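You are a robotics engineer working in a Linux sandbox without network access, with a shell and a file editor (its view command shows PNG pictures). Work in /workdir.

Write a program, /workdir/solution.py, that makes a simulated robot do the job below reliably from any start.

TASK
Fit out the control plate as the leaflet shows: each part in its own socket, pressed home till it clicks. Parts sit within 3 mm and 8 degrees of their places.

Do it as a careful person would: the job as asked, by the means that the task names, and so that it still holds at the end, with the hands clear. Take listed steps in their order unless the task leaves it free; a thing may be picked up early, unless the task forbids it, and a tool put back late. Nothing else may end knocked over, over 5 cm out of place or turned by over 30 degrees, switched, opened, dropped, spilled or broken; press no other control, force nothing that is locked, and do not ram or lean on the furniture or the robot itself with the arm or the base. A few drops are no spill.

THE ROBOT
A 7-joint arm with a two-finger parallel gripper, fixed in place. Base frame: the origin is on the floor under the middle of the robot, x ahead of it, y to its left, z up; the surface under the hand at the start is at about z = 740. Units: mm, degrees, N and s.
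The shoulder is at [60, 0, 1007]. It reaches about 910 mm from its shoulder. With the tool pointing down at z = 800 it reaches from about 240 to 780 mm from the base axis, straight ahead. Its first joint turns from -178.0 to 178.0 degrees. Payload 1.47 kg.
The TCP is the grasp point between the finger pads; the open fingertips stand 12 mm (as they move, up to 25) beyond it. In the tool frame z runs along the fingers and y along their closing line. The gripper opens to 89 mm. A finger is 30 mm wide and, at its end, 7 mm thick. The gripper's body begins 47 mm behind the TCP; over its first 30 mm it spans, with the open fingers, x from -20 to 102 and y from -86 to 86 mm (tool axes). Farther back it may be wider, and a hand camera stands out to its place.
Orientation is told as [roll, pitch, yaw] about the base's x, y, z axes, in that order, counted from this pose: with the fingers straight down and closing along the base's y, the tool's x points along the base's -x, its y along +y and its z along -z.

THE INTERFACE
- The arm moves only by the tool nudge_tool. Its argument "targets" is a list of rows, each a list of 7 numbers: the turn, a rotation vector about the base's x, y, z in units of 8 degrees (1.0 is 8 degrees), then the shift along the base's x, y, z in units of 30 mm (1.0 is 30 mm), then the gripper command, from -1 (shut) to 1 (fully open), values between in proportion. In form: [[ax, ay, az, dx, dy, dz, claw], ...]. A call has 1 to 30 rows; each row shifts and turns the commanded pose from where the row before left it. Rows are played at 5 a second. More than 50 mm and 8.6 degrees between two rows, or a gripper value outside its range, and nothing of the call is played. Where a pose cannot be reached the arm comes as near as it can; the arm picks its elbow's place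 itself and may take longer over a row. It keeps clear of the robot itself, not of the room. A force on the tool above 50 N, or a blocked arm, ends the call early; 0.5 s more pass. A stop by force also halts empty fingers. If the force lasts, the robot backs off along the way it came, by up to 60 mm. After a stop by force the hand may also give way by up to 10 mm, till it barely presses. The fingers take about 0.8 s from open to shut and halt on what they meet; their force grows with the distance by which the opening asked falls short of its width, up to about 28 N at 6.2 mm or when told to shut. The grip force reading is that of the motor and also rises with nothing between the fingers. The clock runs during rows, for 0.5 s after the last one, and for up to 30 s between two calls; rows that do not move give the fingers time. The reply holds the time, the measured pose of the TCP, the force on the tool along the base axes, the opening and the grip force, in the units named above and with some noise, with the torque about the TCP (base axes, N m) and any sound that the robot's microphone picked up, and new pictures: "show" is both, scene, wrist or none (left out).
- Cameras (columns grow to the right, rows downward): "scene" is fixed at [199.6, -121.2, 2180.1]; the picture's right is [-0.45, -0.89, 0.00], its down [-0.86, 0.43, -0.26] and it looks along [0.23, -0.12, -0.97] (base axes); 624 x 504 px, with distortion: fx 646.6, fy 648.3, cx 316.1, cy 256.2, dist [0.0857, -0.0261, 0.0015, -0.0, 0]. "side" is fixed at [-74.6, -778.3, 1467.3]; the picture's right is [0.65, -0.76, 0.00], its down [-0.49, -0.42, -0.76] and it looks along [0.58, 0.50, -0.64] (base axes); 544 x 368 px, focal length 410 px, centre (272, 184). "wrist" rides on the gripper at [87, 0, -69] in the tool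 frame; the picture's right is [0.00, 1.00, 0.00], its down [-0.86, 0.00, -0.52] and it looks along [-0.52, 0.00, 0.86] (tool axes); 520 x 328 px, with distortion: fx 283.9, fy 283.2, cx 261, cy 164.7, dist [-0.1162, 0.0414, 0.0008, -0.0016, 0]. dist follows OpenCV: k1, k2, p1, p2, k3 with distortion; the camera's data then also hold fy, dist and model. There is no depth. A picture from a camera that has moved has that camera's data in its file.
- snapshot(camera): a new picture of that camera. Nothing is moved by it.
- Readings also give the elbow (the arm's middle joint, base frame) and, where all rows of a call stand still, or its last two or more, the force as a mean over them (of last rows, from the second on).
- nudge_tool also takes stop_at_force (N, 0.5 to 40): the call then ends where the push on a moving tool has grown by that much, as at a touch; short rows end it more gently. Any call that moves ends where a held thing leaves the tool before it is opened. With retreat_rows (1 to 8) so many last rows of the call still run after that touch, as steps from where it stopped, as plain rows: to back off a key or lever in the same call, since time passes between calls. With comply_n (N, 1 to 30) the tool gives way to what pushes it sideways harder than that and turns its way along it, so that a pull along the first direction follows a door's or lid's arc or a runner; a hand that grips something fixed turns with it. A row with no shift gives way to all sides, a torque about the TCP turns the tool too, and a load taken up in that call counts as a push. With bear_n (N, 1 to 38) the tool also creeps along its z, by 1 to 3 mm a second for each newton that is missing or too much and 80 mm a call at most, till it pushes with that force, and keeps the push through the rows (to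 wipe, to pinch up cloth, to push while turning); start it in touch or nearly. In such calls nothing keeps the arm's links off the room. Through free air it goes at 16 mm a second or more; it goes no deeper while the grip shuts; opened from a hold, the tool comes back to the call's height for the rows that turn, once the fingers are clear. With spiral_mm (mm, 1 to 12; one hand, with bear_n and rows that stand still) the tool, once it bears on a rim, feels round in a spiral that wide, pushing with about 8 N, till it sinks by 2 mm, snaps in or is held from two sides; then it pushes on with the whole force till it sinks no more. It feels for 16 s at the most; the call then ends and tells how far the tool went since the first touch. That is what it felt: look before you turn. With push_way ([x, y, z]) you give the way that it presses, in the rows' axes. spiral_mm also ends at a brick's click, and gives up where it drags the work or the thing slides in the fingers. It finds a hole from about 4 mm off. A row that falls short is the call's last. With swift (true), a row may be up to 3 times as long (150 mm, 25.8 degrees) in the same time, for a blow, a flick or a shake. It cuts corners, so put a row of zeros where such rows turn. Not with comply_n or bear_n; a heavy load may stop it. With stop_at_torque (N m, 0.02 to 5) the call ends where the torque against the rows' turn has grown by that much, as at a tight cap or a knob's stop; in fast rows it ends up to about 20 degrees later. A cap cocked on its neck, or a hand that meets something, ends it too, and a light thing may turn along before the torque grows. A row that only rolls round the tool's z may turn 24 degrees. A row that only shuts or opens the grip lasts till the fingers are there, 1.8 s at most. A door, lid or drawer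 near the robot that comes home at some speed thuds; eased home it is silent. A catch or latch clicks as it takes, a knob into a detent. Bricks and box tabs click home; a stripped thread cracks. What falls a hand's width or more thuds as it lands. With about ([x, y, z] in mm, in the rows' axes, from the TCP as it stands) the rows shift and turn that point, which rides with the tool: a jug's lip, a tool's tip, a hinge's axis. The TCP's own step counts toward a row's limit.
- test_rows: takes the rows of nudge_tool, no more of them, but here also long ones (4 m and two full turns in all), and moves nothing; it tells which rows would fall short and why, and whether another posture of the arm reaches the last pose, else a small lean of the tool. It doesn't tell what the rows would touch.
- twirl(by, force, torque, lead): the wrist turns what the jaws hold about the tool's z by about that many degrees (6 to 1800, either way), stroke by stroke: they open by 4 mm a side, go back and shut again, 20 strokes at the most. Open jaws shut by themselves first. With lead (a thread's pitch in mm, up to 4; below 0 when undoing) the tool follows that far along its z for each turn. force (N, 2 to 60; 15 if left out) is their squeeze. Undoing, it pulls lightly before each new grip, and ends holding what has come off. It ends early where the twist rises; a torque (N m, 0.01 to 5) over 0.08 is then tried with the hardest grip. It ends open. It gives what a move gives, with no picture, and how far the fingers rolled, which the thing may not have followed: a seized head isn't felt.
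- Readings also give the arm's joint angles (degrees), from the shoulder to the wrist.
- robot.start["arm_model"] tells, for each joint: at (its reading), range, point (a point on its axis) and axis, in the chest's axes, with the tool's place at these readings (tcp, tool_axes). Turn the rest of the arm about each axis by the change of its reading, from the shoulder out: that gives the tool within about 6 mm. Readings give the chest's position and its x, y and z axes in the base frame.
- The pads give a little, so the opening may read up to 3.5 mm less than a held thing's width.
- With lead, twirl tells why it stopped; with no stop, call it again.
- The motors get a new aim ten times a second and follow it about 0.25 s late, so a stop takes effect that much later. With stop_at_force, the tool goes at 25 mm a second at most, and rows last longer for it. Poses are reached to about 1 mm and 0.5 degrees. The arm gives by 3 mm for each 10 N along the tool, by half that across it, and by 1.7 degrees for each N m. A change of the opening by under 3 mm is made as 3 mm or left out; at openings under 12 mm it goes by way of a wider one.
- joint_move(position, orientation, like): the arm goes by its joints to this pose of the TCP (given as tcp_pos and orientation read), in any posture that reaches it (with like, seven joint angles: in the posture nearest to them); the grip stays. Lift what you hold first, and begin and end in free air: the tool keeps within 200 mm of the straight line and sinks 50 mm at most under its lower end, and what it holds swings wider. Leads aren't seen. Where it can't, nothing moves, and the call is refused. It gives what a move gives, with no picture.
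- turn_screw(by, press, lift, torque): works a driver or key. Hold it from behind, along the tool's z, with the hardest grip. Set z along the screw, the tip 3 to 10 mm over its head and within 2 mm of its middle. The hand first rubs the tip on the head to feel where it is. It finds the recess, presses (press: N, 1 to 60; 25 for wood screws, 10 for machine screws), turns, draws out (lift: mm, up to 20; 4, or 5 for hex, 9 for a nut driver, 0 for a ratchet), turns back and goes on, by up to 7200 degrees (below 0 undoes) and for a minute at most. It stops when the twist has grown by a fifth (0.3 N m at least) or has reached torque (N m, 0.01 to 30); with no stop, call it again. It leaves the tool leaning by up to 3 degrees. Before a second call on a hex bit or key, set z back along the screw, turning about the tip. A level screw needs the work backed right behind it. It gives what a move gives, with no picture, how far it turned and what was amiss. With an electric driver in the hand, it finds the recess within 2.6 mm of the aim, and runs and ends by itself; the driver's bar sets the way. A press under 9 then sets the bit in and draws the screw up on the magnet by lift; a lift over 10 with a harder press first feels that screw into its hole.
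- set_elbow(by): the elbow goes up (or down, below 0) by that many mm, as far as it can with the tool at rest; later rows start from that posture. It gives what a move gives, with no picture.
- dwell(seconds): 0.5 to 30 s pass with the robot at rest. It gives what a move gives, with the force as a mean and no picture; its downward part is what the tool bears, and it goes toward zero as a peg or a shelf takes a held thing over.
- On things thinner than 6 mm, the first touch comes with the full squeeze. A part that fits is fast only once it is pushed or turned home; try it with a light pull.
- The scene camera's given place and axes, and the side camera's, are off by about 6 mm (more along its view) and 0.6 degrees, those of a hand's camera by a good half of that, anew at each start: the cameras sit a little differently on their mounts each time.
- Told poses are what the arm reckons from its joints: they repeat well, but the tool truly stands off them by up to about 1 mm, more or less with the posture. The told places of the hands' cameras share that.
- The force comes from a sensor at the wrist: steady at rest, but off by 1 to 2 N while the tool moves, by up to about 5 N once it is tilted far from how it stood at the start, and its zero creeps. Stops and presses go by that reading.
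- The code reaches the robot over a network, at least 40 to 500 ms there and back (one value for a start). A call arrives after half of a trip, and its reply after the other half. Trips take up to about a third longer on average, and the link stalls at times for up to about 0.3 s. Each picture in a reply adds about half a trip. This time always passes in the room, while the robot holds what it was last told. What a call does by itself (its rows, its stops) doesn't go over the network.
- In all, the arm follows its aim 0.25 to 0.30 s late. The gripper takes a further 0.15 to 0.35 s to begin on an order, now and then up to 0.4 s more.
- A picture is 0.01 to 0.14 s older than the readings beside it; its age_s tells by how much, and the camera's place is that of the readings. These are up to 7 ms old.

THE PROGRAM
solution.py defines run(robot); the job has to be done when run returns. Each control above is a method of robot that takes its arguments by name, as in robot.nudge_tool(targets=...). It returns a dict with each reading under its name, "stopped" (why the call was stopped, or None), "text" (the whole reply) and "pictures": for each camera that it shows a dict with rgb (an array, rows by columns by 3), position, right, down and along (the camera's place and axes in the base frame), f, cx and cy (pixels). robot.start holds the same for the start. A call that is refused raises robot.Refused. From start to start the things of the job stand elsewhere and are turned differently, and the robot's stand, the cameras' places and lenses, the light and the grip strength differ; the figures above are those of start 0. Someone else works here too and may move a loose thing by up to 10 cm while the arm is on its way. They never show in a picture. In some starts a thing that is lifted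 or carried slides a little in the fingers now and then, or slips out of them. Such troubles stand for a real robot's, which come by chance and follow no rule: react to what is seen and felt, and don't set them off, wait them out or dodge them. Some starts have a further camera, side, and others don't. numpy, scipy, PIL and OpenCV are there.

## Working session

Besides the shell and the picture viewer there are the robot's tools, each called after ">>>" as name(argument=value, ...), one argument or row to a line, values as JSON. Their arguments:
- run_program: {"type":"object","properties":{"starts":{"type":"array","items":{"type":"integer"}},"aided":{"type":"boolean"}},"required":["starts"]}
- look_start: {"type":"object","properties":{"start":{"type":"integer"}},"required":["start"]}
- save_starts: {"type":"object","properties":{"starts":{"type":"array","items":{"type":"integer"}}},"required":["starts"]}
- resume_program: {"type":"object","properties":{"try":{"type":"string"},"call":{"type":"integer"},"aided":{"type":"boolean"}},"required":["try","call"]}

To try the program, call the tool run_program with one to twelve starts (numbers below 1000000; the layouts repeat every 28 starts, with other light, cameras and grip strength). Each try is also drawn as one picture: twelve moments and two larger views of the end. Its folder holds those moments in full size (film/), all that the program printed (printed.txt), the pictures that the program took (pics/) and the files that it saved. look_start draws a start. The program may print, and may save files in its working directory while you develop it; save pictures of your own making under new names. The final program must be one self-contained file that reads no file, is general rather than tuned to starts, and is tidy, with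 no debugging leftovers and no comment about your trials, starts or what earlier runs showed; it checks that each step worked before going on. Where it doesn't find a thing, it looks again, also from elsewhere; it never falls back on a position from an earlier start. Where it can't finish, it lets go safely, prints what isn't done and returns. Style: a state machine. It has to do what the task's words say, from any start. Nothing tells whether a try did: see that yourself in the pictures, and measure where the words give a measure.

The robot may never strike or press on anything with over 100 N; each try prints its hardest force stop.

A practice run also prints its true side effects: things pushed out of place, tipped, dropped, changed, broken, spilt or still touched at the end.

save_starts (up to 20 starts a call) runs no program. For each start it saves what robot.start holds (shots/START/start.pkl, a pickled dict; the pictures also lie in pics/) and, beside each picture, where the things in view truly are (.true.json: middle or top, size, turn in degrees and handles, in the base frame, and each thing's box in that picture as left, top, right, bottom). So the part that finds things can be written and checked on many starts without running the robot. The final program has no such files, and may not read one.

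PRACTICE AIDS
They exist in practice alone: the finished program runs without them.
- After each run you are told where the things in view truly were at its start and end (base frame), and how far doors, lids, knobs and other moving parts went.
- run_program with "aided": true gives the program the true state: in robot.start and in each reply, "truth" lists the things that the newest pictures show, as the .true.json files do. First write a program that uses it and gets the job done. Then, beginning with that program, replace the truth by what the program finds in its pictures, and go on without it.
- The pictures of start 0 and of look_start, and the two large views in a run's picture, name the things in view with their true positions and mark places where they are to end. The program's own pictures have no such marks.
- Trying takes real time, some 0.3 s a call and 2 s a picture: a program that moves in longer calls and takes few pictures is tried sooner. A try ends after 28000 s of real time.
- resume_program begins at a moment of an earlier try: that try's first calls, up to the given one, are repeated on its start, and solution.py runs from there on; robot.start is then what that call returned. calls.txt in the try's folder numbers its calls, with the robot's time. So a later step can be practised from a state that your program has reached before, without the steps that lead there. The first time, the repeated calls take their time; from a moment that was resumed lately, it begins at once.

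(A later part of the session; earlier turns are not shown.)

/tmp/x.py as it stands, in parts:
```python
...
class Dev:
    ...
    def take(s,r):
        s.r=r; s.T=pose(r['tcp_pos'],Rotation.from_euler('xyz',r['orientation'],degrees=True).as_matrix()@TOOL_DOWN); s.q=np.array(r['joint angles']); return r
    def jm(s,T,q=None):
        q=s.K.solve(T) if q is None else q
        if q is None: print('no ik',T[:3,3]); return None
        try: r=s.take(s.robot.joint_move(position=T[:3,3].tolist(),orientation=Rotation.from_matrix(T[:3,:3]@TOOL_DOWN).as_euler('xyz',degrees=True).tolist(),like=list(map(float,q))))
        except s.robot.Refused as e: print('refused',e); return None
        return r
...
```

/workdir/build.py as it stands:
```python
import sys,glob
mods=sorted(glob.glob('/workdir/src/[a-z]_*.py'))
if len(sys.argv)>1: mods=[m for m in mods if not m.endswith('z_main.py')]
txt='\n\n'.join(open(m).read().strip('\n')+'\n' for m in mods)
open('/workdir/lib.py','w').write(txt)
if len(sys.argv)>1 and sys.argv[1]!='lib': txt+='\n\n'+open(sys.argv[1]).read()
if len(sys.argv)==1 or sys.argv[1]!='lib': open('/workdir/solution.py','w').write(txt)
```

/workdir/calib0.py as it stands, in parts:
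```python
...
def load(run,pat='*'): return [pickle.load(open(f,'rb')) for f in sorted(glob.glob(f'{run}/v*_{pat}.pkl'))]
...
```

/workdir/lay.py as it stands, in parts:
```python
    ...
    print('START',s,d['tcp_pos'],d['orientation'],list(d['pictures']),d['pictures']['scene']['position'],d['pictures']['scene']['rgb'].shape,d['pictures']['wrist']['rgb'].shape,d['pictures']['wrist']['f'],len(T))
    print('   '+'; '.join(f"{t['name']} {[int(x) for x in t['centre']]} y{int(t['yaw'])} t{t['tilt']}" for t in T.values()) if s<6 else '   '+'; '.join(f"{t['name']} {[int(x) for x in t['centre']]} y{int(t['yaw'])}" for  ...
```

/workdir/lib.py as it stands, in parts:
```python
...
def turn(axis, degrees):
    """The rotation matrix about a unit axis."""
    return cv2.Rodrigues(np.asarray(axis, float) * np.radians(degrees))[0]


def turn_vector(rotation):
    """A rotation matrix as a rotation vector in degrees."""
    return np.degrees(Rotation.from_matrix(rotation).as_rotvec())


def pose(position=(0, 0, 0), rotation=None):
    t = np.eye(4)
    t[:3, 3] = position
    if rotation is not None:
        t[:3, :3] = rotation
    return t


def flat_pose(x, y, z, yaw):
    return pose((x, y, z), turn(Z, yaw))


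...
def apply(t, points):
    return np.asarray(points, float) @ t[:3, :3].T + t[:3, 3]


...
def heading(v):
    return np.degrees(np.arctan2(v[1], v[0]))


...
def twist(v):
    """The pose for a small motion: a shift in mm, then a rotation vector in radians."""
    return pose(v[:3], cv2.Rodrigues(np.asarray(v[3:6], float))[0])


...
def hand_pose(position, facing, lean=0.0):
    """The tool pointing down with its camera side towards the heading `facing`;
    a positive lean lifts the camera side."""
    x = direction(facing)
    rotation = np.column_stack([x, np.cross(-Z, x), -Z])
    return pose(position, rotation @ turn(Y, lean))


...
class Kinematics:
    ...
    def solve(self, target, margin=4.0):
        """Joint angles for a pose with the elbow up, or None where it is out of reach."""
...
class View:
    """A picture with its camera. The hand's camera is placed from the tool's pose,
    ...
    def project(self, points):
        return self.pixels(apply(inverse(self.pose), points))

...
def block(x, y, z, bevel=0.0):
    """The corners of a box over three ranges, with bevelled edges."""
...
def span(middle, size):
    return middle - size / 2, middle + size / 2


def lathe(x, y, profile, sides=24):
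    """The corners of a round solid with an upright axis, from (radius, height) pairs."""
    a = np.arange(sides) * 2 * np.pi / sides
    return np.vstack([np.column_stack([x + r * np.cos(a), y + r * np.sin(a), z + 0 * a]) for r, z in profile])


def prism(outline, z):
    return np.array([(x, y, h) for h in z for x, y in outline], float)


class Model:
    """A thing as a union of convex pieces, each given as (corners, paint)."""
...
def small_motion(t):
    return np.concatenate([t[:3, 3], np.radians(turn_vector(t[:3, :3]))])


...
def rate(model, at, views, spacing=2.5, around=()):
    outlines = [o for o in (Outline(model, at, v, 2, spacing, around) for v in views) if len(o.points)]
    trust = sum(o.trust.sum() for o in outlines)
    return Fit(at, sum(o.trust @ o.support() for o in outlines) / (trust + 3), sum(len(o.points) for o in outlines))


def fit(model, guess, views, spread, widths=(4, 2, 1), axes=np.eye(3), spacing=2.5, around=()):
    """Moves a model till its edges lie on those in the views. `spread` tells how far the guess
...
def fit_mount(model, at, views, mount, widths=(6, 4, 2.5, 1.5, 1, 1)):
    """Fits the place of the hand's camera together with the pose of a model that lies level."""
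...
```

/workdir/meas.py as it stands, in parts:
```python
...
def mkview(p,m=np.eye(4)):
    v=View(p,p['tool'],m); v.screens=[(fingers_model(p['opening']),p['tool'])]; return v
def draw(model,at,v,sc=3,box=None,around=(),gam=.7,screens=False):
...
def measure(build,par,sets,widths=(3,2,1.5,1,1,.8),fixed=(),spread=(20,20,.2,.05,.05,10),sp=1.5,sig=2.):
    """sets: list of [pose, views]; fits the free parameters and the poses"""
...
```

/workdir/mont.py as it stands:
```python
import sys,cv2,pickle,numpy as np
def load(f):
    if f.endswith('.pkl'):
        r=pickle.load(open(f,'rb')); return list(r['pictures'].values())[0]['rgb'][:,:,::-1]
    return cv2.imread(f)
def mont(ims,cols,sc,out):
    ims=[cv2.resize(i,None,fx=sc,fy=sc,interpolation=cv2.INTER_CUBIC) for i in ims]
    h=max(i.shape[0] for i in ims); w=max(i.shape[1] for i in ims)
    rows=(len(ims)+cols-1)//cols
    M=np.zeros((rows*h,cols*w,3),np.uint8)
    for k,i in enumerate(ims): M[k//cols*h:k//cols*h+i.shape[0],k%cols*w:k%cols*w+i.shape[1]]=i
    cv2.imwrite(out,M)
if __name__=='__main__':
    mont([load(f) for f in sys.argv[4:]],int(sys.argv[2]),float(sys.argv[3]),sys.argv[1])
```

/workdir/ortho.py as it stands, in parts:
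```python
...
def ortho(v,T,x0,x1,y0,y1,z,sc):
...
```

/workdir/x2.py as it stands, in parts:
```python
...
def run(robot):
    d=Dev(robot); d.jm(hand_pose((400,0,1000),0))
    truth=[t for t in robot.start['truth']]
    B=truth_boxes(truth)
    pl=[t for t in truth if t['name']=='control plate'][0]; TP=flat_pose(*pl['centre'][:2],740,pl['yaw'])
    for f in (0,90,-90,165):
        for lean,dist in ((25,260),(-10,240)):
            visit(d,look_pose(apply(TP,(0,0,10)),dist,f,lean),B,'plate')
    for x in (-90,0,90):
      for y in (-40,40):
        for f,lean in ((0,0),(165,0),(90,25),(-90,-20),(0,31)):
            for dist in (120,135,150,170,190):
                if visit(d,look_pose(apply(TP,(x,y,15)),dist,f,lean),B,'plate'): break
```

View /tmp/a.png

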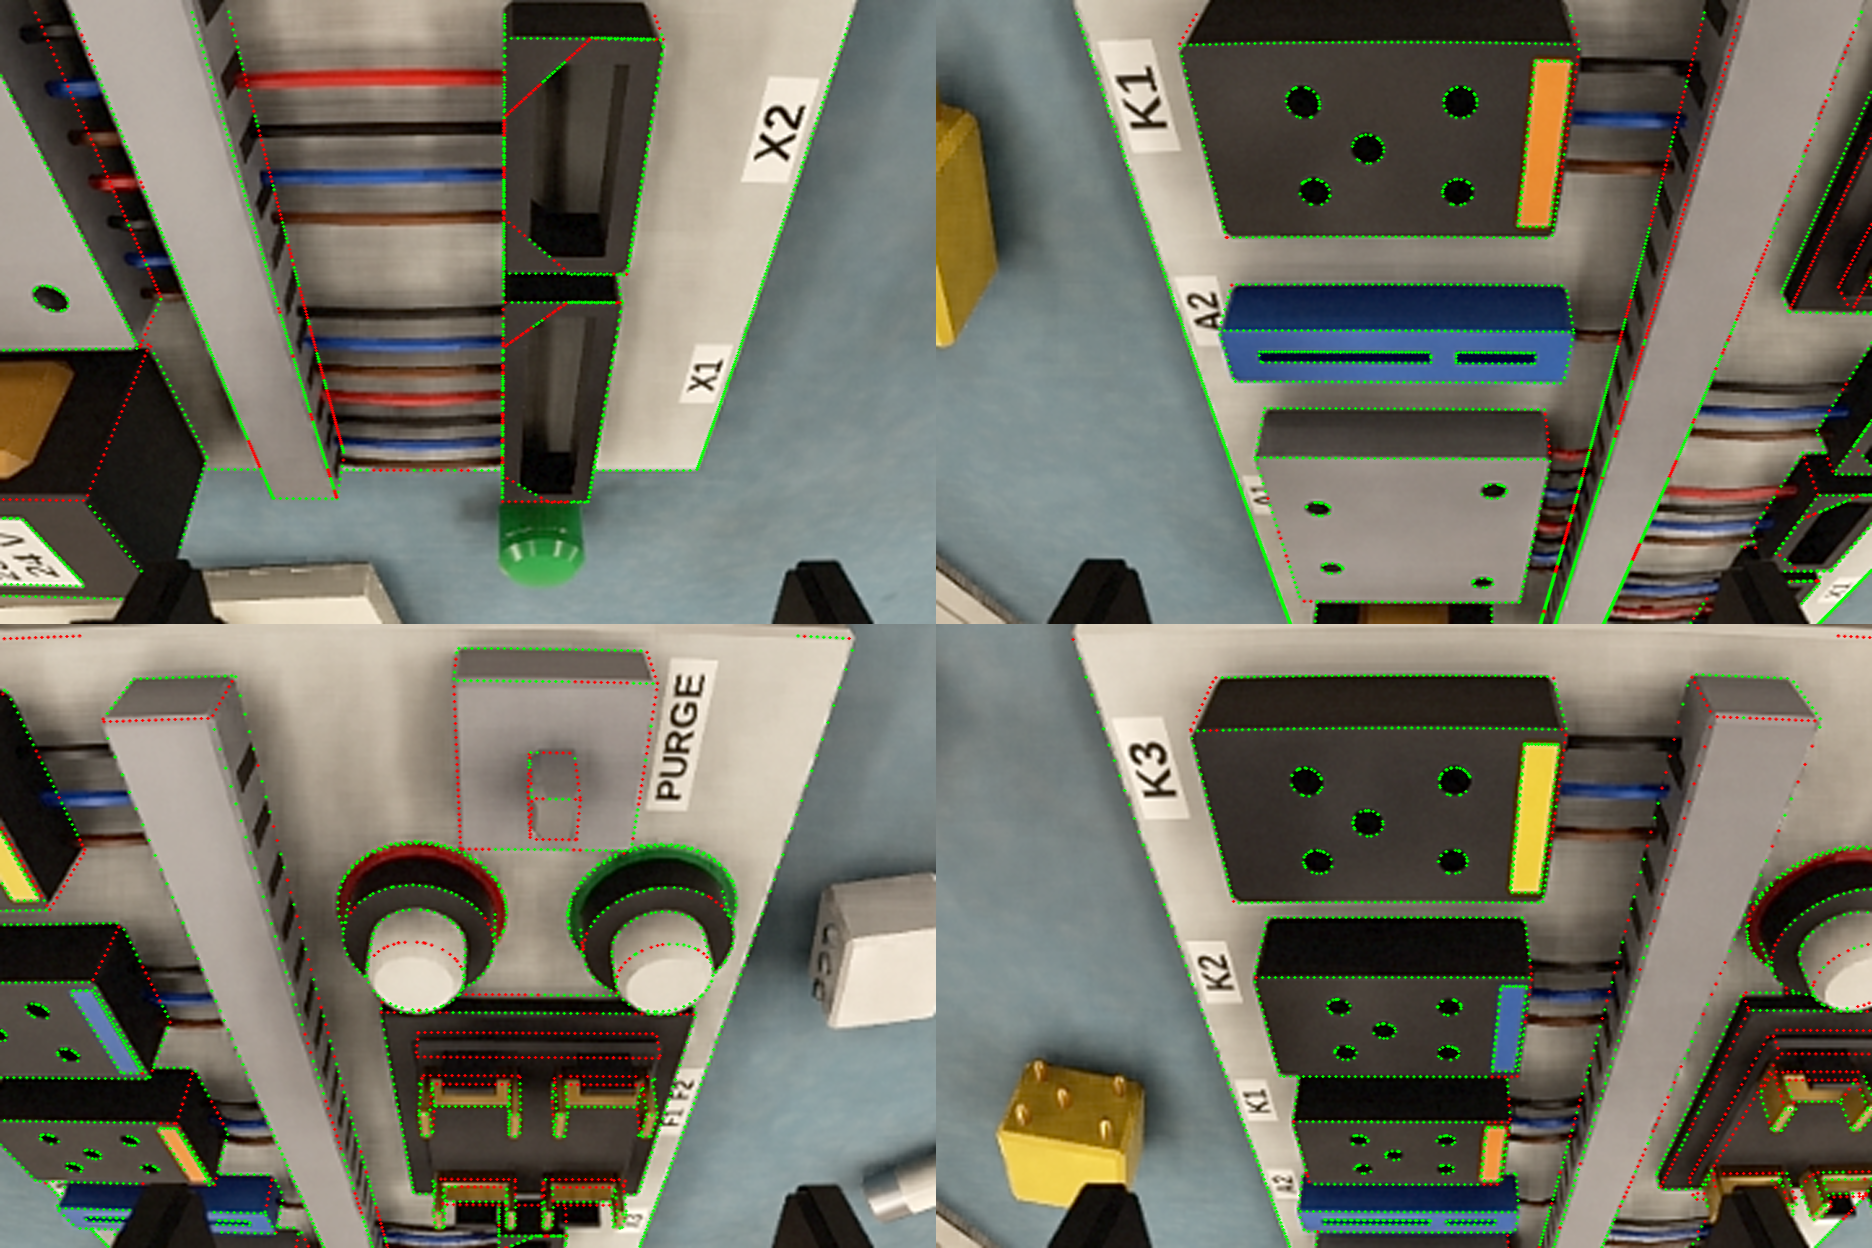

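```bash
cd /workdir; cat > src/f_things.py <<'E'
# ------------------------------------------------------------------ the plate and its parts
# Sizes in mm. Each part's frame is parallel to the plate's when the part is fitted,
# and has its origin under the part's middle, at its lowest point.

SHEET = 9.4
RELAY_PINS = ((-6, -9), (6, -9), (-6, 9), (6, 9), (0, 2))
BOX_PINS = ((-13, 18), (13, 18), (-20, -18), (20, -18))
RELAY_BASES = {"orange": 38, "blue": 79, "yellow": 120}
HEADERS = {"green": (-108, 51), "brown": (-58, 30), "white": (-20, 23)}
LAMPS = {"red": -28, "green": -66}
FUSE_ROWS = (-35.5, -60.5)


def plate_model():
    def stand(x, y, width, depth, top, paint, bottom=SHEET):
        return block(span(x, width), span(y, depth), (bottom, top)), paint

    def hole(x, y, radius, z):
        return lathe(x, y, ((radius, z), (radius, z + 0.05)), 12), "hole"

    pieces = [stand(0, 0, 279.6, 169.6, SHEET, "steel", 6), stand(0, 0, 268, 13.6, 21, "grey"),
              stand(-118, 48, 35.4, 47.5, 43.8, "black"), stand(-118, 48, 24.2, 20, 43.9, "white", 43.8),
              stand(-58, 46, 62, 56, 21.5, "grey"), stand(-1, 46, 12, 55.8, 20.5, "blue"),
              stand(-1, 30, 2.5, 13, 20.55, "hole", 20.5), stand(-1, 54.5, 2.5, 28, 20.55, "hole", 20.5),
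              stand(39, -48, 70, 58, 13.8, "black"), stand(125, -47, 23.6, 23.6, 18.5, "grey"),
              stand(125, -47, 5.6, 5.6, 29, "grey", 18.5)]
    pieces += [hole(-58 + x, 46 + y, 2.6, 21.5) for x, y in BOX_PINS]
    for paint, x in RELAY_BASES.items():
        pieces += [stand(x, 46, 26, 43.6, 23.5, "black"), stand(x, 27, 22, 4, 23.6, paint, 23.5)]
        pieces += [hole(x + dx, 46 + dy, 1.95, 23.5) for dx, dy in RELAY_PINS]
    pieces += [stand(x, -50, length + 4, 18, 20.5, "black") for x, length in HEADERS.values()]
    for x, y in itertools.product((19, 59), FUSE_ROWS):
        pieces += [stand(x, y + side, 7.4, 2, 28.5, "brass", 17) for side in (-8.2, 8.2)]
    for paint, y in LAMPS.items():
        pieces += [(lathe(94, y, ((14, SHEET), (14, SHEET + 0.5))), paint),
                   (lathe(94, y, ((12, SHEET), (12, 17.4))), "black"),
                   (lathe(94, y, ((7.4, 17.4), (7.4, 24.6))), "white")]
    return Model(pieces)
E
python3 build.py lib; cat > mparts.py <<'E'
from meas import *
PL=plate_model()
def calib(run):
    P=load(run,'plate'); t=[t for t in P[0]['truth'] if t['name']=='control plate'][0]
    m,F=fit_mount(PL,flat_pose(*t['centre'][:2],740,t['yaw']),[mkview(p) for p in P],np.eye(4)); print(run,small_motion(m)*[1,1,1,57.3,57.3,57.3],F.pose[:3,3],heading(F.pose[:3,0]),F.support); return m,F.pose[2,3]
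RUNS={r:calib(r) for r in ('runs/008_start1','runs/008_start25')}
def sets(name,M,rest,z0=0):
    S=[]
    for r,(m,z) in RUNS.items():
        P=load(r,name.replace(' ','_')); G={}
        for p in P:
            v=mkview(p,m); ts=[t for t in p['truth'] if t['name']==name]
            if not ts: continue
            t=min(ts,key=lambda t:np.linalg.norm(v.project(np.array(t['centre']))-[261,145])); G.setdefault(tuple(t['centre']),(t,[]))[1].append(v)
        for t,V in G.values():
            R=turn(Z,t['yaw'])@rest; T=pose(np.array(t['centre'])-R@M.middle,R); T[2,3]+=z+z0-apply(T,M.corners)[:,2].min()
            T=fit(M,T,V,(5,5,.01,.01,.01,3),(6,4,2)).pose; S.append([T,V])
    return S
G=lambda p:type('g',(),p)
def relay(p,c='blue'):
    g=G(p); return [(block(span(0,g.w),span(0,g.d),(g.z0,g.z1),g.b),c),(block(span(0,g.lw),span(0,g.ld),(g.z1,g.z1+.1)),'white')]+[(lathe(x,y,((.5,0),(g.r,g.t),(g.r,g.z0)),8),'brass') for x,y in RELAY_PINS]
def plug(p,c,L):
    g=G(p); a=L/2-g.nl
    nose=np.vstack([prism([(s*u,v) for s in (1,-1) for u,v in ((a,-g.nd),(a,g.nd-g.cut),(a-g.cut,g.nd))],(g.t,g.z0)),prism([(s*u,v) for s in (1,-1) for u,v in ((a-g.tx,-g.nd+g.ty),(a-g.tx,g.nd-g.cut),(a-g.cut,g.nd-g.ty))],(0,))])
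    return [(block(span(0,L+g.dl),span(0,g.d),(g.z0,g.z1),g.b),c),(nose,c)]
def cbox(p):
    g=G(p); return [(block(span(0,g.w),span(0,g.d),(g.z0,g.z1),g.b),'black'),(block(span(0,g.lw),span(g.ly,g.ld),(g.z1,g.z1+.1)),'white'),(lathe(0,g.by,((g.br,g.z1),(g.br,g.bz)),16),'red')]+[(lathe(x,y,((.8,0),(g.r,2),(g.r,g.z0)),8),'brass') for x,y in BOX_PINS]
def card(p):
    g=G(p); return [(block(span(0,g.t),span(0,g.w),(g.f1,g.z1)),'board'),(block(span(0,g.tw),span(0,g.tl),(g.t0,g.t1),g.b),'white'),(block(span(0,g.fw),span(0,g.fl),(g.f0,g.f1),.5),'black'),
      (block((g.t/2,g.bx),(g.by0,g.by1),(g.bz0,g.bz1),.6),'blue'),(block((g.t/2,g.kx),(g.ky0,g.ky1),(g.kz0,g.kz1)),'black')]
def fuse(p):
    g=G(p); sw=lambda c:c[:,[2,0,1]]+(0,0,7)
    return [(sw(lathe(0,0,((g.r,-g.c),(g.r,g.c)))),'white')]+[(sw(lathe(0,0,((g.rc,s*g.c),(g.rc,s*(g.l-1)),(g.rc-1,s*g.l)))),'metal') for s in (1,-1)]
def cover(p): g=G(p); return [(block(span(0,g.w),span(0,g.d),(0,g.h)),'clear')]
def lens(p,c='green'): g=G(p); return [(lathe(0,0,((g.r,0),(g.r,g.z1),(g.r2,g.z2))),c)]
def knob(p): g=G(p); return [(lathe(0,0,((g.r,0),(g.r,g.h))),'black'),(block(span(0,g.w),(g.y0,g.y1),(g.h,g.h+.2)),'white')]
I=np.eye(3); ims=[]
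for name,b,par,rest,z0,show in [('blue relay',relay,dict(w=22,d=28,z0=6,z1=40,b=1.4,lw=18,ld=18,r=1.4,t=2),turn(Y,-90),0,(0,4)),
  ('brown terminal plug',lambda p:plug(p,'brown',30),dict(dl=0,d=16,z0=8,z1=27,b=1,nl=1.5,nd=5.5,cut=2.5,t=2,tx=.1,ty=1),turn(X,90),0,(0,1,4)),
  ('white terminal plug',lambda p:plug(p,'white',23),dict(dl=0,d=16,z0=8,z1=27,b=1,nl=1.5,nd=5.5,cut=2.5,t=2,tx=.1,ty=1),turn(X,90),0,(4,)),
  ('control box',cbox,dict(w=56,d=52,z0=7,z1=53,b=3,lw=40,ld=20,ly=10,by=-13,br=6,bz=55,r=2),I,0,(1,6)),
  ('flame card',card,dict(t=1.6,w=50,f0=7,f1=10,z1=48,tw=10,tl=26,t0=38,t1=50,b=1,fw=9,fl=52,bx=6,by0=4,by1=20,bz0=13,bz1=27,kx=4,ky0=-20,ky1=-4,kz0=14,kz1=21),I,5,(0,1,4)),
  ('ceramic fuse',fuse,dict(r=6.9,rc=7,c=15.5,l=25.5),I,0,(4,)),('fuse cover',cover,dict(w=66,d=54,h=27),I,0,(1,)),
  ('green lamp lens',lens,dict(r=11,z1=14.5,r2=8,z2=18.5),I,0,(0,)),('timer knob',knob,dict(r=11.3,h=17.5,w=2,y0=1,y1=10),I,0,(4,))]:
    S=sets(name,Model(b(par)),rest,z0); print(name); par=measure(b,par,S,(2,1.5,1,1,.8),sig=.3,spread=(20,20,.01,.02,.02,10)); M=Model(b(par))
    print('    ',[(np.round(apply(T,M.middle),1).tolist(),round(float(rate(M,T,V).support),2)) for T,V in S])
    ims+=[draw(M,S[-1][0],S[-1][1][i],370) for i in show]
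mont(ims,5,1,'/tmp/a.png')
E
python3 mparts.py
```

```text
runs/008_start1 [-1.17  1.65  3.21 -0.12  0.49  0.09] [ 539.95 -141.58  740.74] -89.84889278146305 0.7716599464627186
runs/008_start25 [ 2.68  1.39  0.32 -0.38 -0.17 -0.16] [ 385.35 -203.06  740.59] -8.558326003585822 0.7800395816218264
blue relay
w=21.89  d=28.01  z0=6.83  z1=39.92  b=1.46  lw=17.06  ld=17.10  r=1.30  t=1.71
     [([414.1, -427.7, 751.6], 0.57), ([322.8, -514.2, 751.4], 0.6)]
brown terminal plug
dl=-0.06  d=15.91  z0=7.97  z1=27.87  b=0.89  nl=1.54  nd=4.69  cut=2.92  t=0.23  tx=0.68?  ty=0.57
     [([406.5, 101.7, 748.6], 0.5), ([460.5, 14.5, 748.5], 0.58)]
white terminal plug
dl=0.12  d=15.87  z0=8.01  z1=28.10  b=0.99  nl=1.38  nd=5.02  cut=3.20  t=2.12  tx=1.08  ty=1.05
     [([354.5, -93.3, 748.6], 0.51), ([606.5, -46.8, 748.5], 0.58)]
control box
w=56.04  d=52.02  z0=8.48  z1=54.51  b=3.03  lw=42.13  ld=20.13  ly=9.03  by=-12.99  br=6.08  bz=56.02  r=2.21
     [([566.6, 75.2, 769.0], 0.52), ([390.2, -30.5, 768.9], 0.55)]
flame card
t=1.58  w=51.81  f0=10.13  f1=13.56  z1=49.10  tw=12.00  tl=28.23  t0=38.52  t1=50.11  b=1.20  fw=12.29  fl=51.77  bx=5.96  by0=3.98  by1=20.23  bz0=13.30  bz1=27.72  kx=5.30  ky0=-20.23  ky1=-3.92  kz0=13.60?  kz1=21.66
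     [([556.5, 161.7, 768.9], 0.34), ([537.8, 77.0, 768.8], 0.26)]
ceramic fuse
r=6.79  rc=6.87  c=15.34  l=25.62
     [([355.0, -479.4, 747.6], 0.55), ([386.5, -232.4, 747.6], 0.4), ([648.6, -278.4, 747.5], 0.51), ([634.3, -340.2, 747.5], 0.52)]
fuse cover
w=66.05  d=53.58  h=25.94
     [([430.6, -384.9, 753.5], 0.4)]
green lamp lens
r=10.95  z1=14.61  r2=8.54  z2=17.69
     [([486.5, 61.8, 749.5], 0.7), ([590.5, 3.0, 749.4], 0.73)]
timer knob
r=11.92  h=16.96  w=2.12  y0=1.09  y1=10.39
     [([411.6, -177.0, 749.3], 0.66), ([371.3, 137.7, 749.2], 0.57)]
```

View /tmp/a.png

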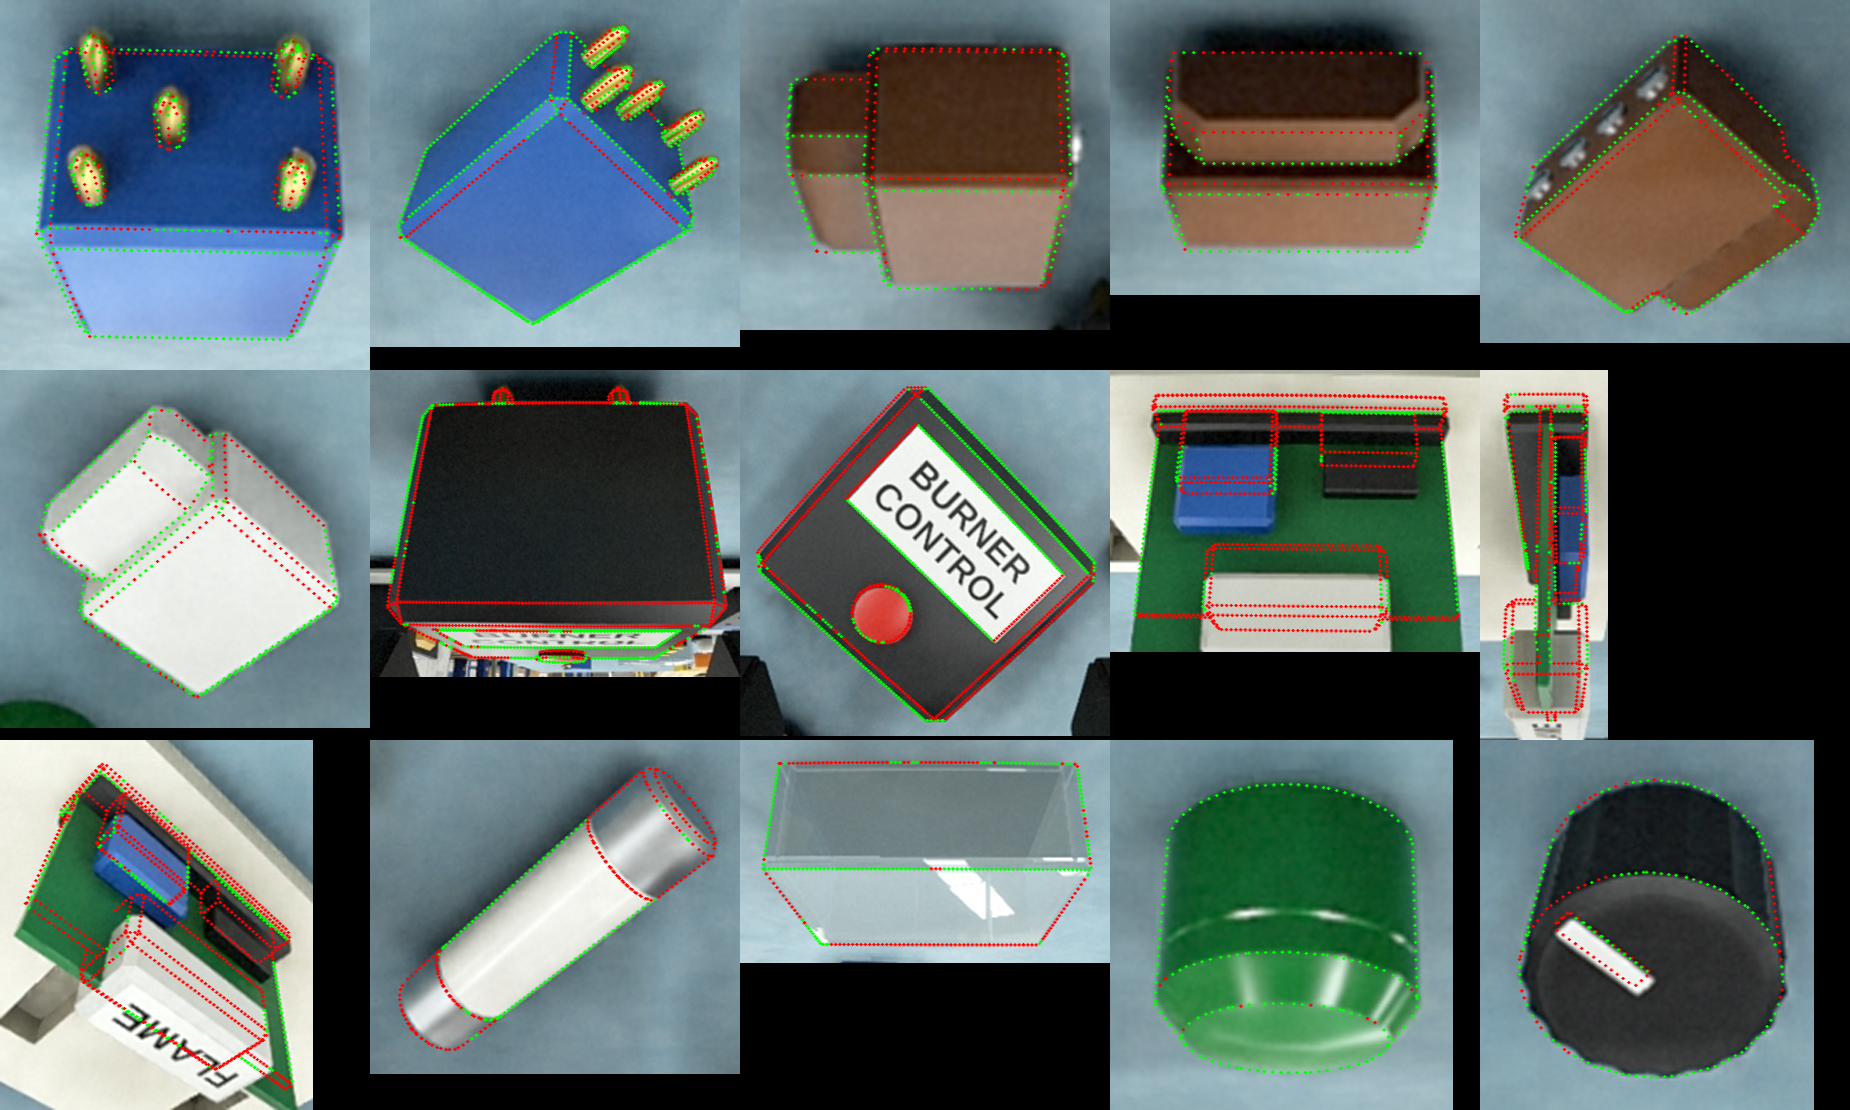

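```bash
cd /workdir; python3 - <<'E'
s=open('mparts.py').read()
s=s.replace("return [(block(span(0,g.t),span(0,g.w),(g.f1,g.z1)),'board'),","return [(block(span(0,g.t),span(0,g.w),(g.f1,g.z1)),'board'),(block((-.1,.1),(-1,1),(0,.1)),'board'),")
s=s.replace("t=1.6,w=50,f0=7,f1=10,z1=48,tw=10,tl=26,t0=38,t1=50,b=1,fw=9,fl=52,bx=6,by0=4,by1=20,bz0=13,bz1=27,kx=4,ky0=-20,ky1=-4,kz0=14,kz1=21","t=1.6,w=51,f0=7,f1=10,z1=48,tw=11,tl=28,t0=37,t1=50,b=1,fw=10,fl=52,bx=6,by0=4,by1=20,bz0=13,bz1=27,kx=4,ky0=-20,ky1=-4,kz0=14,kz1=21")
s=s.replace("    S=sets(name","    if name!='flame card': continue\n    S=sets(name").replace("(2,1.5,1,1,.8),sig=.3","(4,3,2,1.5,1,1,.8),sig=.5")
open('mcard.py','w').write(s)
E
python3 mcard.py | tail -2
python3 - <<'E'
from meas import *
from ortho import ortho
# the plug block and the cradle from above
P=load('runs/008_start25','plug_block'); m=twist(np.array([2.68,1.39,.32,-.38,-.17,-.16])/[1,1,1,57.3,57.3,57.3]); V=[mkview(p,m) for p in P]
T=flat_pose(539.3,110.3,740.6,-93)
a=ortho(V[-1],T,-60,60,-85,85,12,3.5)
p=load('runs/008_start1','yellow_relay'); P=load('runs/007_start15'); v=mkview(P[26],np.load('mount15.npy')); v=mkview(P[0],np.load('mount15.npy'))
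b=ortho(v,flat_pose(610,-395,740,-90),-50,50,-50,50,8,4)
l=pickle.load(open('runs/004_start0/l6.pkl','rb'))['pictures']['wrist']['rgb'][::-1,::-1,::-1]
l=pickle.load(open('runs/004_start0/l5.pkl','rb'))['pictures']['wrist']['rgb'][95:195,105:255,::-1][::-1,::-1]
mont([a,b,cv2.resize(l,None,fx=5,fy=5,interpolation=cv2.INTER_CUBIC)],3,.8,'/tmp/b.png')
E
```

```text
t=1.61  w=51.79  f0=6.80  f1=10.64  z1=48.51  tw=12.14?  tl=28.12?  t0=37.06  t1=48.67  b=0.12  fw=11.87  fl=51.95  bx=5.93  by0=3.98  by1=19.97  bz0=13.84  bz1=28.34  kx=4.00  ky0=-19.92  ky1=-4.01  kz0=14.80  kz1=21.46
     [([556.6, 161.7, 770.1], 0.58), ([537.7, 77.0, 769.9], 0.58)]
```

View /tmp/b.png

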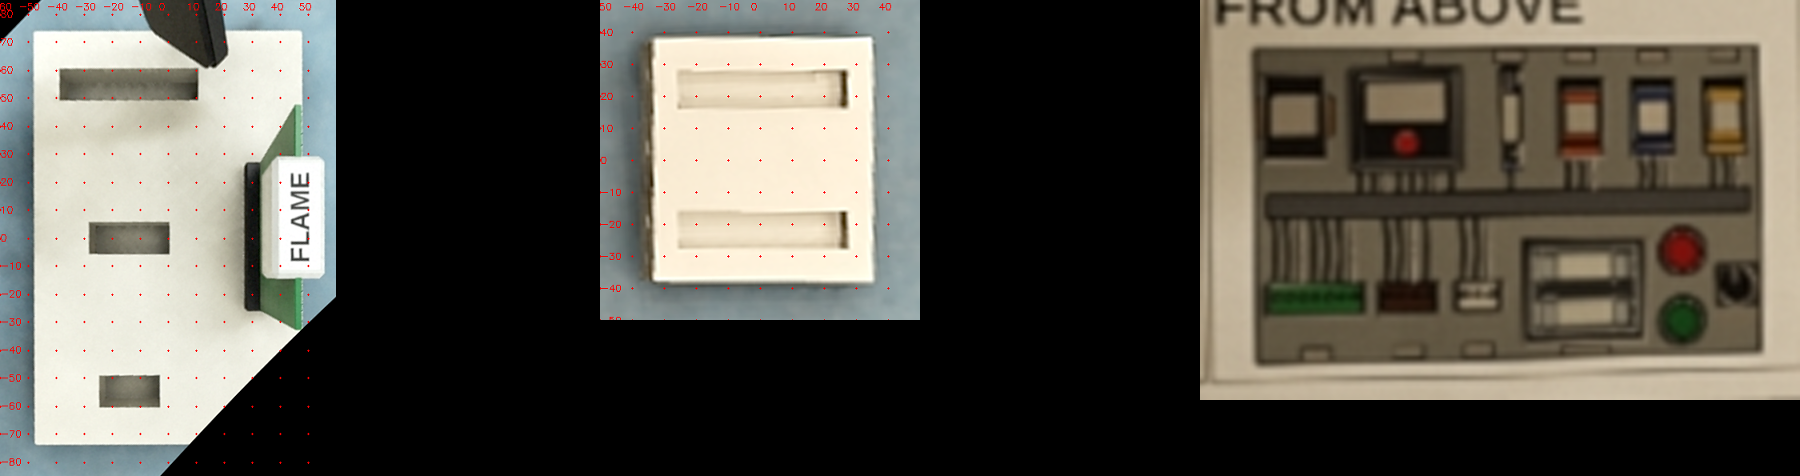

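```bash
cd /workdir
cat >> src/f_things.py <<'E'


def box_model():
    pins = [(lathe(x, y, ((0.8, 0), (2.1, 2), (2.1, 8.5)), 8), "brass") for x, y in BOX_PINS]
    return Model([(block(span(0, 56), span(0, 52), (8.5, 54.5), 3), "black"),
                  (block(span(0, 42), span(9, 20), (54.5, 54.6)), "white"),
                  (lathe(0, -13, ((6, 54.5), (6, 56)), 16), "red"), *pins])


def card_model():
    return Model([(block(span(0, 12), span(0, 28), (37, 49.6), 1), "white"),
                  (block(span(0, 1.6), span(0, 52), (10.5, 48.5)), "board"),
                  (block(span(0, 12), span(0, 52), (7, 10.5), 0.5), "black"),
                  (block((0.8, 6), (4, 20), (14, 28.2), 0.6), "blue"),
                  (block((0.8, 4), (-20, -4), (14.6, 21.5)), "black"),
                  (block(span(0, 1.6), (-22, -10), (0, 7)), "brass"),
                  (block(span(0, 1.6), (-5, 22), (0, 7)), "brass")])


def relay_model(paint):
    pins = [(lathe(x, y, ((0.5, 0), (1.35, 1.7), (1.35, 7)), 8), "brass") for x, y in RELAY_PINS]
    return Model([(block(span(0, 22), span(0, 28), (7, 40), 1.5), paint),
                  (block(span(0, 17), span(0, 17), (40, 40.1)), "white"), *pins])


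def plug_model(paint, length):
    def keyed(a, b, heights):
        return prism([(side * x, y) for side in (1, -1) for x, y in ((a, -b), (a, b - 3), (a - 3, b))], heights)

    nose = np.vstack([keyed(length / 2 - 1.5, 5, (2, 8)), keyed(length / 2 - 2.5, 4, (0,))])
    return Model([(block(span(0, length), span(0, 16), (8, 28), 1), paint), (nose, paint)])


def fuse_model():
    def lying(profile):
        return lathe(0, 0, profile)[:, [2, 0, 1]] + (0, 0, 7)

    caps = [(lying(((7, side * 15.4), (7, side * 24.6), (6, side * 25.5))), "metal") for side in (1, -1)]
    return Model([(lying(((6.85, -15.4), (6.85, 15.4))), "white"), *caps])


def cover_model():
    return Model([(block(span(0, 66), span(0, 53.8), (0, 26.3)), "clear")])


def lens_model(paint):
    return Model([(lathe(0, 0, ((11, 0), (11, 14.6), (8.5, 17.7), (3, 18.6))), paint)])


def knob_model():
    return Model([(lathe(0, 0, ((11.7, 0), (11.7, 17.1))), "black"),
                  (block(span(0, 2.1), (1.1, 10.4), (17.1, 17.3)), "white")])
E
cat > x4.py <<'E'
def run(robot):
    np.set_printoptions(precision=2,suppress=True)
    d=Dev(robot); d.jm(hand_pose((480,60,900),30))
    def mv(rows,**kw):
        a=d.T; t=d.r['time_s']; r=d.take(robot.nudge_tool(targets=[[float(v) for v in x] for x in rows],**kw))
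        w=np.sum(rows,0); print('ask',w[3:6]*30,w[:3]*8,'got',d.T[:3,3]-a[:3,3],turn_vector(d.T[:3,:3]@a[:3,:3].T),len(rows),round(r['time_s']-t,2))
        return r
    S=[0]*6+[1]
    for k in range(2): mv([S])
    for v in (.3,.3,.3,-.3,-.3,1,-1,3,-3,20,-20):
        mv([[0,0,0,v/30,0,0,1]]); 
    mv([S])
    for v in (.3,.3,-.3,-.3,1,-1): mv([[0,0,0,0,v/30,0,1],S])
    for v in (.3,.3,-.3,-.3,2,-2): mv([[0,0,v/8,0,0,0,1],S])
    for v in (.3,.3,-.3): mv([[v/8,0,0,0,0,0,1],S])
    mv([[0,0,0,0,0,-1,1]]*2); mv([S]); mv([[0,0,0,0,0,1,1]]*2); mv([S])
    mv([[0,0,1,0,-1,0,1]]*12); print(d.q); mv([S]); mv([[0,0,-1,0,1,0,1]]*12); print(d.q); mv([S])
    mv([[0,0,-1,0,0,0,1]]*20); print(d.q,d.K.solve(d.T))
    r=robot.test_rows(targets=[[0,0,-1,0,0,0,1]]*12); print({k:v for k,v in r.items() if k!='pictures'})
    r=robot.test_rows(targets=[[0,0,1,0,0,0,1]]*12); print({k:v for k,v in r.items() if k!='pictures'})
    r=mv([S],show='wrist'); print(r.keys(),list(r['pictures']))
    r=mv([S],show='both'); print(list(r['pictures']))
E
cat x_common.py x4.py > /tmp/x.py; python3 build.py /tmp/x.py
```

```text
(no output)
```

>>> run_program(
  starts=[1],
  aided=true,
)

```text
start 1: the program ran to its end; ended at 47 s after 43 calls; force stops 0; side effects: none; picture: runs/009_start1/film.png
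truly, at the start (base frame, mm): control plate middle [540.0, -140.0, 762.0], turned -90.0 degrees; control box middle [566.0, 76.0, 767.0], turned 21.0 degrees; orange relay middle [670.0, -210.0, 751.0], turned -25.0 degrees; blue relay middle [415.0, -427.0, 751.0], turned 116.0 degrees; yellow relay middle [580.0, -418.0, 751.0], turned 156.0 degrees; flame card middle [556.0, 163.0, 770.0], turned -104.0 degrees; green terminal plug middle [683.0, 23.0, 748.0], turned 94.0 degrees; brown terminal plug middle [406.0, 102.0, 748.0], turned 35.0 degrees; white terminal plug middle [354.0, -93.0, 748.0], turned -96.0 degrees; ceramic fuse middle [356.0, -478.0, 747.0], turned 75.0 degrees; ceramic fuse middle [387.0, -232.0, 747.0], turned -168.0 degrees; fuse cover middle [530.0, -547.0, 753.0], turned -97.0 degrees; red lamp lens middle [452.0, -310.0, 749.0], turned 178.0 degrees; green lamp lens middle [486.0, 63.0, 749.0], turned -22.0 degrees; timer knob middle [412.0, -176.0, 749.0], turned -171.0 degrees; plug block middle [564.0, 195.0, 746.0], turned -104.0 degrees
truly, at the end (base frame, mm): control plate middle [540.0, -140.0, 762.0], turned -90.0 degrees; control box middle [566.0, 76.0, 767.0], turned 21.0 degrees; orange relay middle [670.0, -210.0, 751.0], turned -25.0 degrees; blue relay middle [415.0, -427.0, 751.0], turned 116.0 degrees; yellow relay middle [580.0, -418.0, 751.0], turned 156.0 degrees; flame card middle [556.0, 163.0, 770.0], turned -104.0 degrees; green terminal plug middle [683.0, 23.0, 748.0], turned 94.0 degrees; brown terminal plug middle [406.0, 102.0, 748.0], turned 35.0 degrees; white terminal plug middle [354.0, -93.0, 748.0], turned -96.0 degrees; ceramic fuse middle [356.0, -478.0, 747.0], turned 75.0 degrees;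 ceramic fuse middle [387.0, -232.0, 747.0], turned -168.0 degrees; fuse cover middle [530.0, -547.0, 753.0], turned -97.0 degrees; red lamp lens middle [452.0, -310.0, 749.0], turned 178.0 degrees; green lamp lens middle [486.0, 63.0, 749.0], turned -22.0 degrees; timer knob middle [412.0, -176.0, 749.0], turned -171.0 degrees; plug block middle [564.0, 195.0, 746.0], turned -104.0 degrees
e': [56.0, 52.0, 55.0], 'yaw': 21.0, 'tilt': 0, 'foot_top_z': [740.0, 795.0]}, {'name': 'orange relay', 'centre': [670.0, -210.0, 751.0], 'size': [22.0, 28.0, 40.0], 'yaw': -25.0, 'tilt': 90, 'foot_top_z': [740.0, 762.0]}, {'name': 'blue relay', 'centre': [415.0, -427.0, 751.0], 'size': [22.0, 28.0, 40.0], 'yaw': 116.0, 'tilt': 90, 'foot_top_z': [740.0, 762.0]}, {'name': 'yellow relay', 'centre': [580.0, -418.0, 751.0], 'size': [22.0, 28.0, 40.0], 'yaw': 156.0, 'tilt': 90, 'foot_top_z': [740.0, 762.0]}, {'name': 'flame card', 'centre': [556.0, 163.0, 770.0], 'size': [12.0, 52.0, 50.0], 'yaw': -104.0, 'tilt': 0, 'foot_top_z': [745.0, 795.0]}, {'name': 'green terminal plug', 'centre': [683.0, 23.0, 748.0], 'size': [51.0, 16.0, 28.0], 'yaw': 94.0, 'tilt': 90, 'foot_top_z': [740.0, 756.0]}, {'name': 'brown terminal plug', 'centre': [406.0, 102.0, 748.0], 'size': [30.0, 16.0, 28.0], 'yaw': 35.0, 'tilt': 90, 'foot_top_z': [740.0, 756.0]}, {'name': 'white terminal plug', 'centre': [354.0, -93.0, 748.0], 'size': [23.0, 16.0, 28.0], 'yaw': -96.0, 'tilt': 90, 'foot_top_z': [740.0, 756.0]}, {'name': 'ceramic fuse', 'centre': [356.0, -478.0, 747.0], 'size': [51.0, 14.0, 14.0], 'yaw': 75.0, 'tilt': 0, 'foot_top_z': [740.0, 754.0]}, {'name': 'ceramic fuse', 'centre': [387.0, -232.0, 747.0], 'size': [51.0, 14.0, 14.0], 'yaw': -168.0, 'tilt': 0, 'foot_top_z': [740.0, 754.0]}, {'name': 'fuse cover', 'centre':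 [530.0, -547.0, 753.0], 'size': [66.0, 54.0, 27.0], 'yaw': -97.0, 'tilt': 0, 'foot_top_z': [740.0, 767.0]}, {'name': 'red lamp lens', 'centre': [452.0, -310.0, 749.0], 'size': [22.0, 22.0, 19.0], 'yaw': 178.0, 'tilt': 0, 'foot_top_z': [740.0, 759.0]}, {'name': 'green lamp lens', 'centre': [486.0, 63.0, 749.0], 'size': [22.0, 22.0, 19.0], 'yaw': -22.0, 'tilt': 0, 'foot_top_z': [740.0, 759.0]}, {'name': 'timer knob', 'centre': [412.0, -176.0, 749.0], 'size': [23.0, 23.0, 18.0], 'yaw': -171.0, 'tilt': 0, 'foot_top_z': [740.0, 758.0]}, {'name': 'plug block', 'centre': [564.0, 195.0, 746.0], 'size': [96.0, 148.0, 12.0], 'yaw': -104.0, 'tilt': 0, 'foot_top_z': [740.0, 752.0]}]}
ask [0 0 0] [0 0 0] got [-0.1  0.7  0. ] [ 0.  -0.   0.2] 1 1.0
dict_keys(['stopped', 'text', 'time_s', 'tcp_pos', 'orientation', 'ft_force', 'mean force', 'wrist_torque', 'opening', 'grasp_force', 'joint angles', 'elbow', "joints allow a turn about the tool's z of", 'chest position', 'chest axes', 'truth', 'pictures']) ['wrist']
ask [0 0 0] [0 0 0] got [0. 0. 0.] [0. 0. 0.] 1 0.8
['scene', 'wrist']
```

```bash
cd /workdir; head -22 $(ls -d runs/* | tail -1)/printed.txt
```

```text
ask [0 0 0] [0 0 0] got [0.  0.2 0.4] [-0.04 -0.14  0.1 ] 1 0.8
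ask [0 0 0] [0 0 0] got [0. 0. 0.] [0. 0. 0.] 1 0.9
ask [0.3 0.  0. ] [0. 0. 0.] got [0. 0. 0.] [0. 0. 0.] 1 0.8
ask [0.3 0.  0. ] [0. 0. 0.] got [ 0.   0.  -0.1] [0. 0. 0.] 1 0.8
ask [0.3 0.  0. ] [0. 0. 0.] got [0.4 0.7 0. ] [0. 0. 0.] 1 0.8
ask [-0.3  0.   0. ] [0. 0. 0.] got [-0.1 -0.1 -0.1] [0. 0. 0.] 1 0.8
ask [-0.3  0.   0. ] [0. 0. 0.] got [-0.6 -0.7 -0.1] [0. 0. 0.] 1 0.8
ask [1. 0. 0.] [0. 0. 0.] got [1.6 0.  0.3] [0. 0. 0.] 1 0.8
ask [-1.  0.  0.] [0. 0. 0.] got [-1.7  0.  -0.3] [0. 0. 0.] 1 0.8
ask [3. 0. 0.] [0. 0. 0.] got [3.1 0.4 0.5] [0. 0. 0.] 1 0.8
ask [-3.  0.  0.] [0. 0. 0.] got [-2.7 -0.1 -0.7] [0. 0. 0.] 1 0.8
ask [20.  0.  0.] [0. 0. 0.] got [20.3 -0.2  0. ] [ 0.04  0.14 -0.  ] 1 0.9
ask [-20.   0.   0.] [0. 0. 0.] got [-21.1   0.3  -0.2] [-0.04 -0.14  0.  ] 1 0.8
ask [0 0 0] [0 0 0] got [ 0.6 -0.3  0.1] [0. 0. 0.] 1 0.8
ask [0.  0.3 0. ] [0. 0. 0.] got [-0.1  0.   0. ] [0. 0. 0.] 2 1.0
ask [0.  0.3 0. ] [0. 0. 0.] got [0.6 1.  0. ] [0. 0. 0.] 2 1.0
ask [ 0.  -0.3  0. ] [0. 0. 0.] got [-0.1 -0.1  0. ] [0. 0. 0.] 2 1.0
ask [ 0.  -0.3  0. ] [0. 0. 0.] got [-0.4 -1.  -0.2] [0. 0. 0.] 2 1.0
ask [0. 1. 0.] [0. 0. 0.] got [-0.4  1.7  0.2] [0. 0. 0.] 2 1.0
ask [ 0. -1.  0.] [0. 0. 0.] got [ 0.3 -1.7  0. ] [0. 0. 0.] 2 1.0
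ask [0. 0. 0.] [0.  0.  0.3] got [0.  0.1 0. ] [-0.  -0.   0.5] 2 1.0
ask [0. 0. 0.] [0.  0.  0.3] got [0. 0. 0.] [0. 0. 0.] 2 1.0
```

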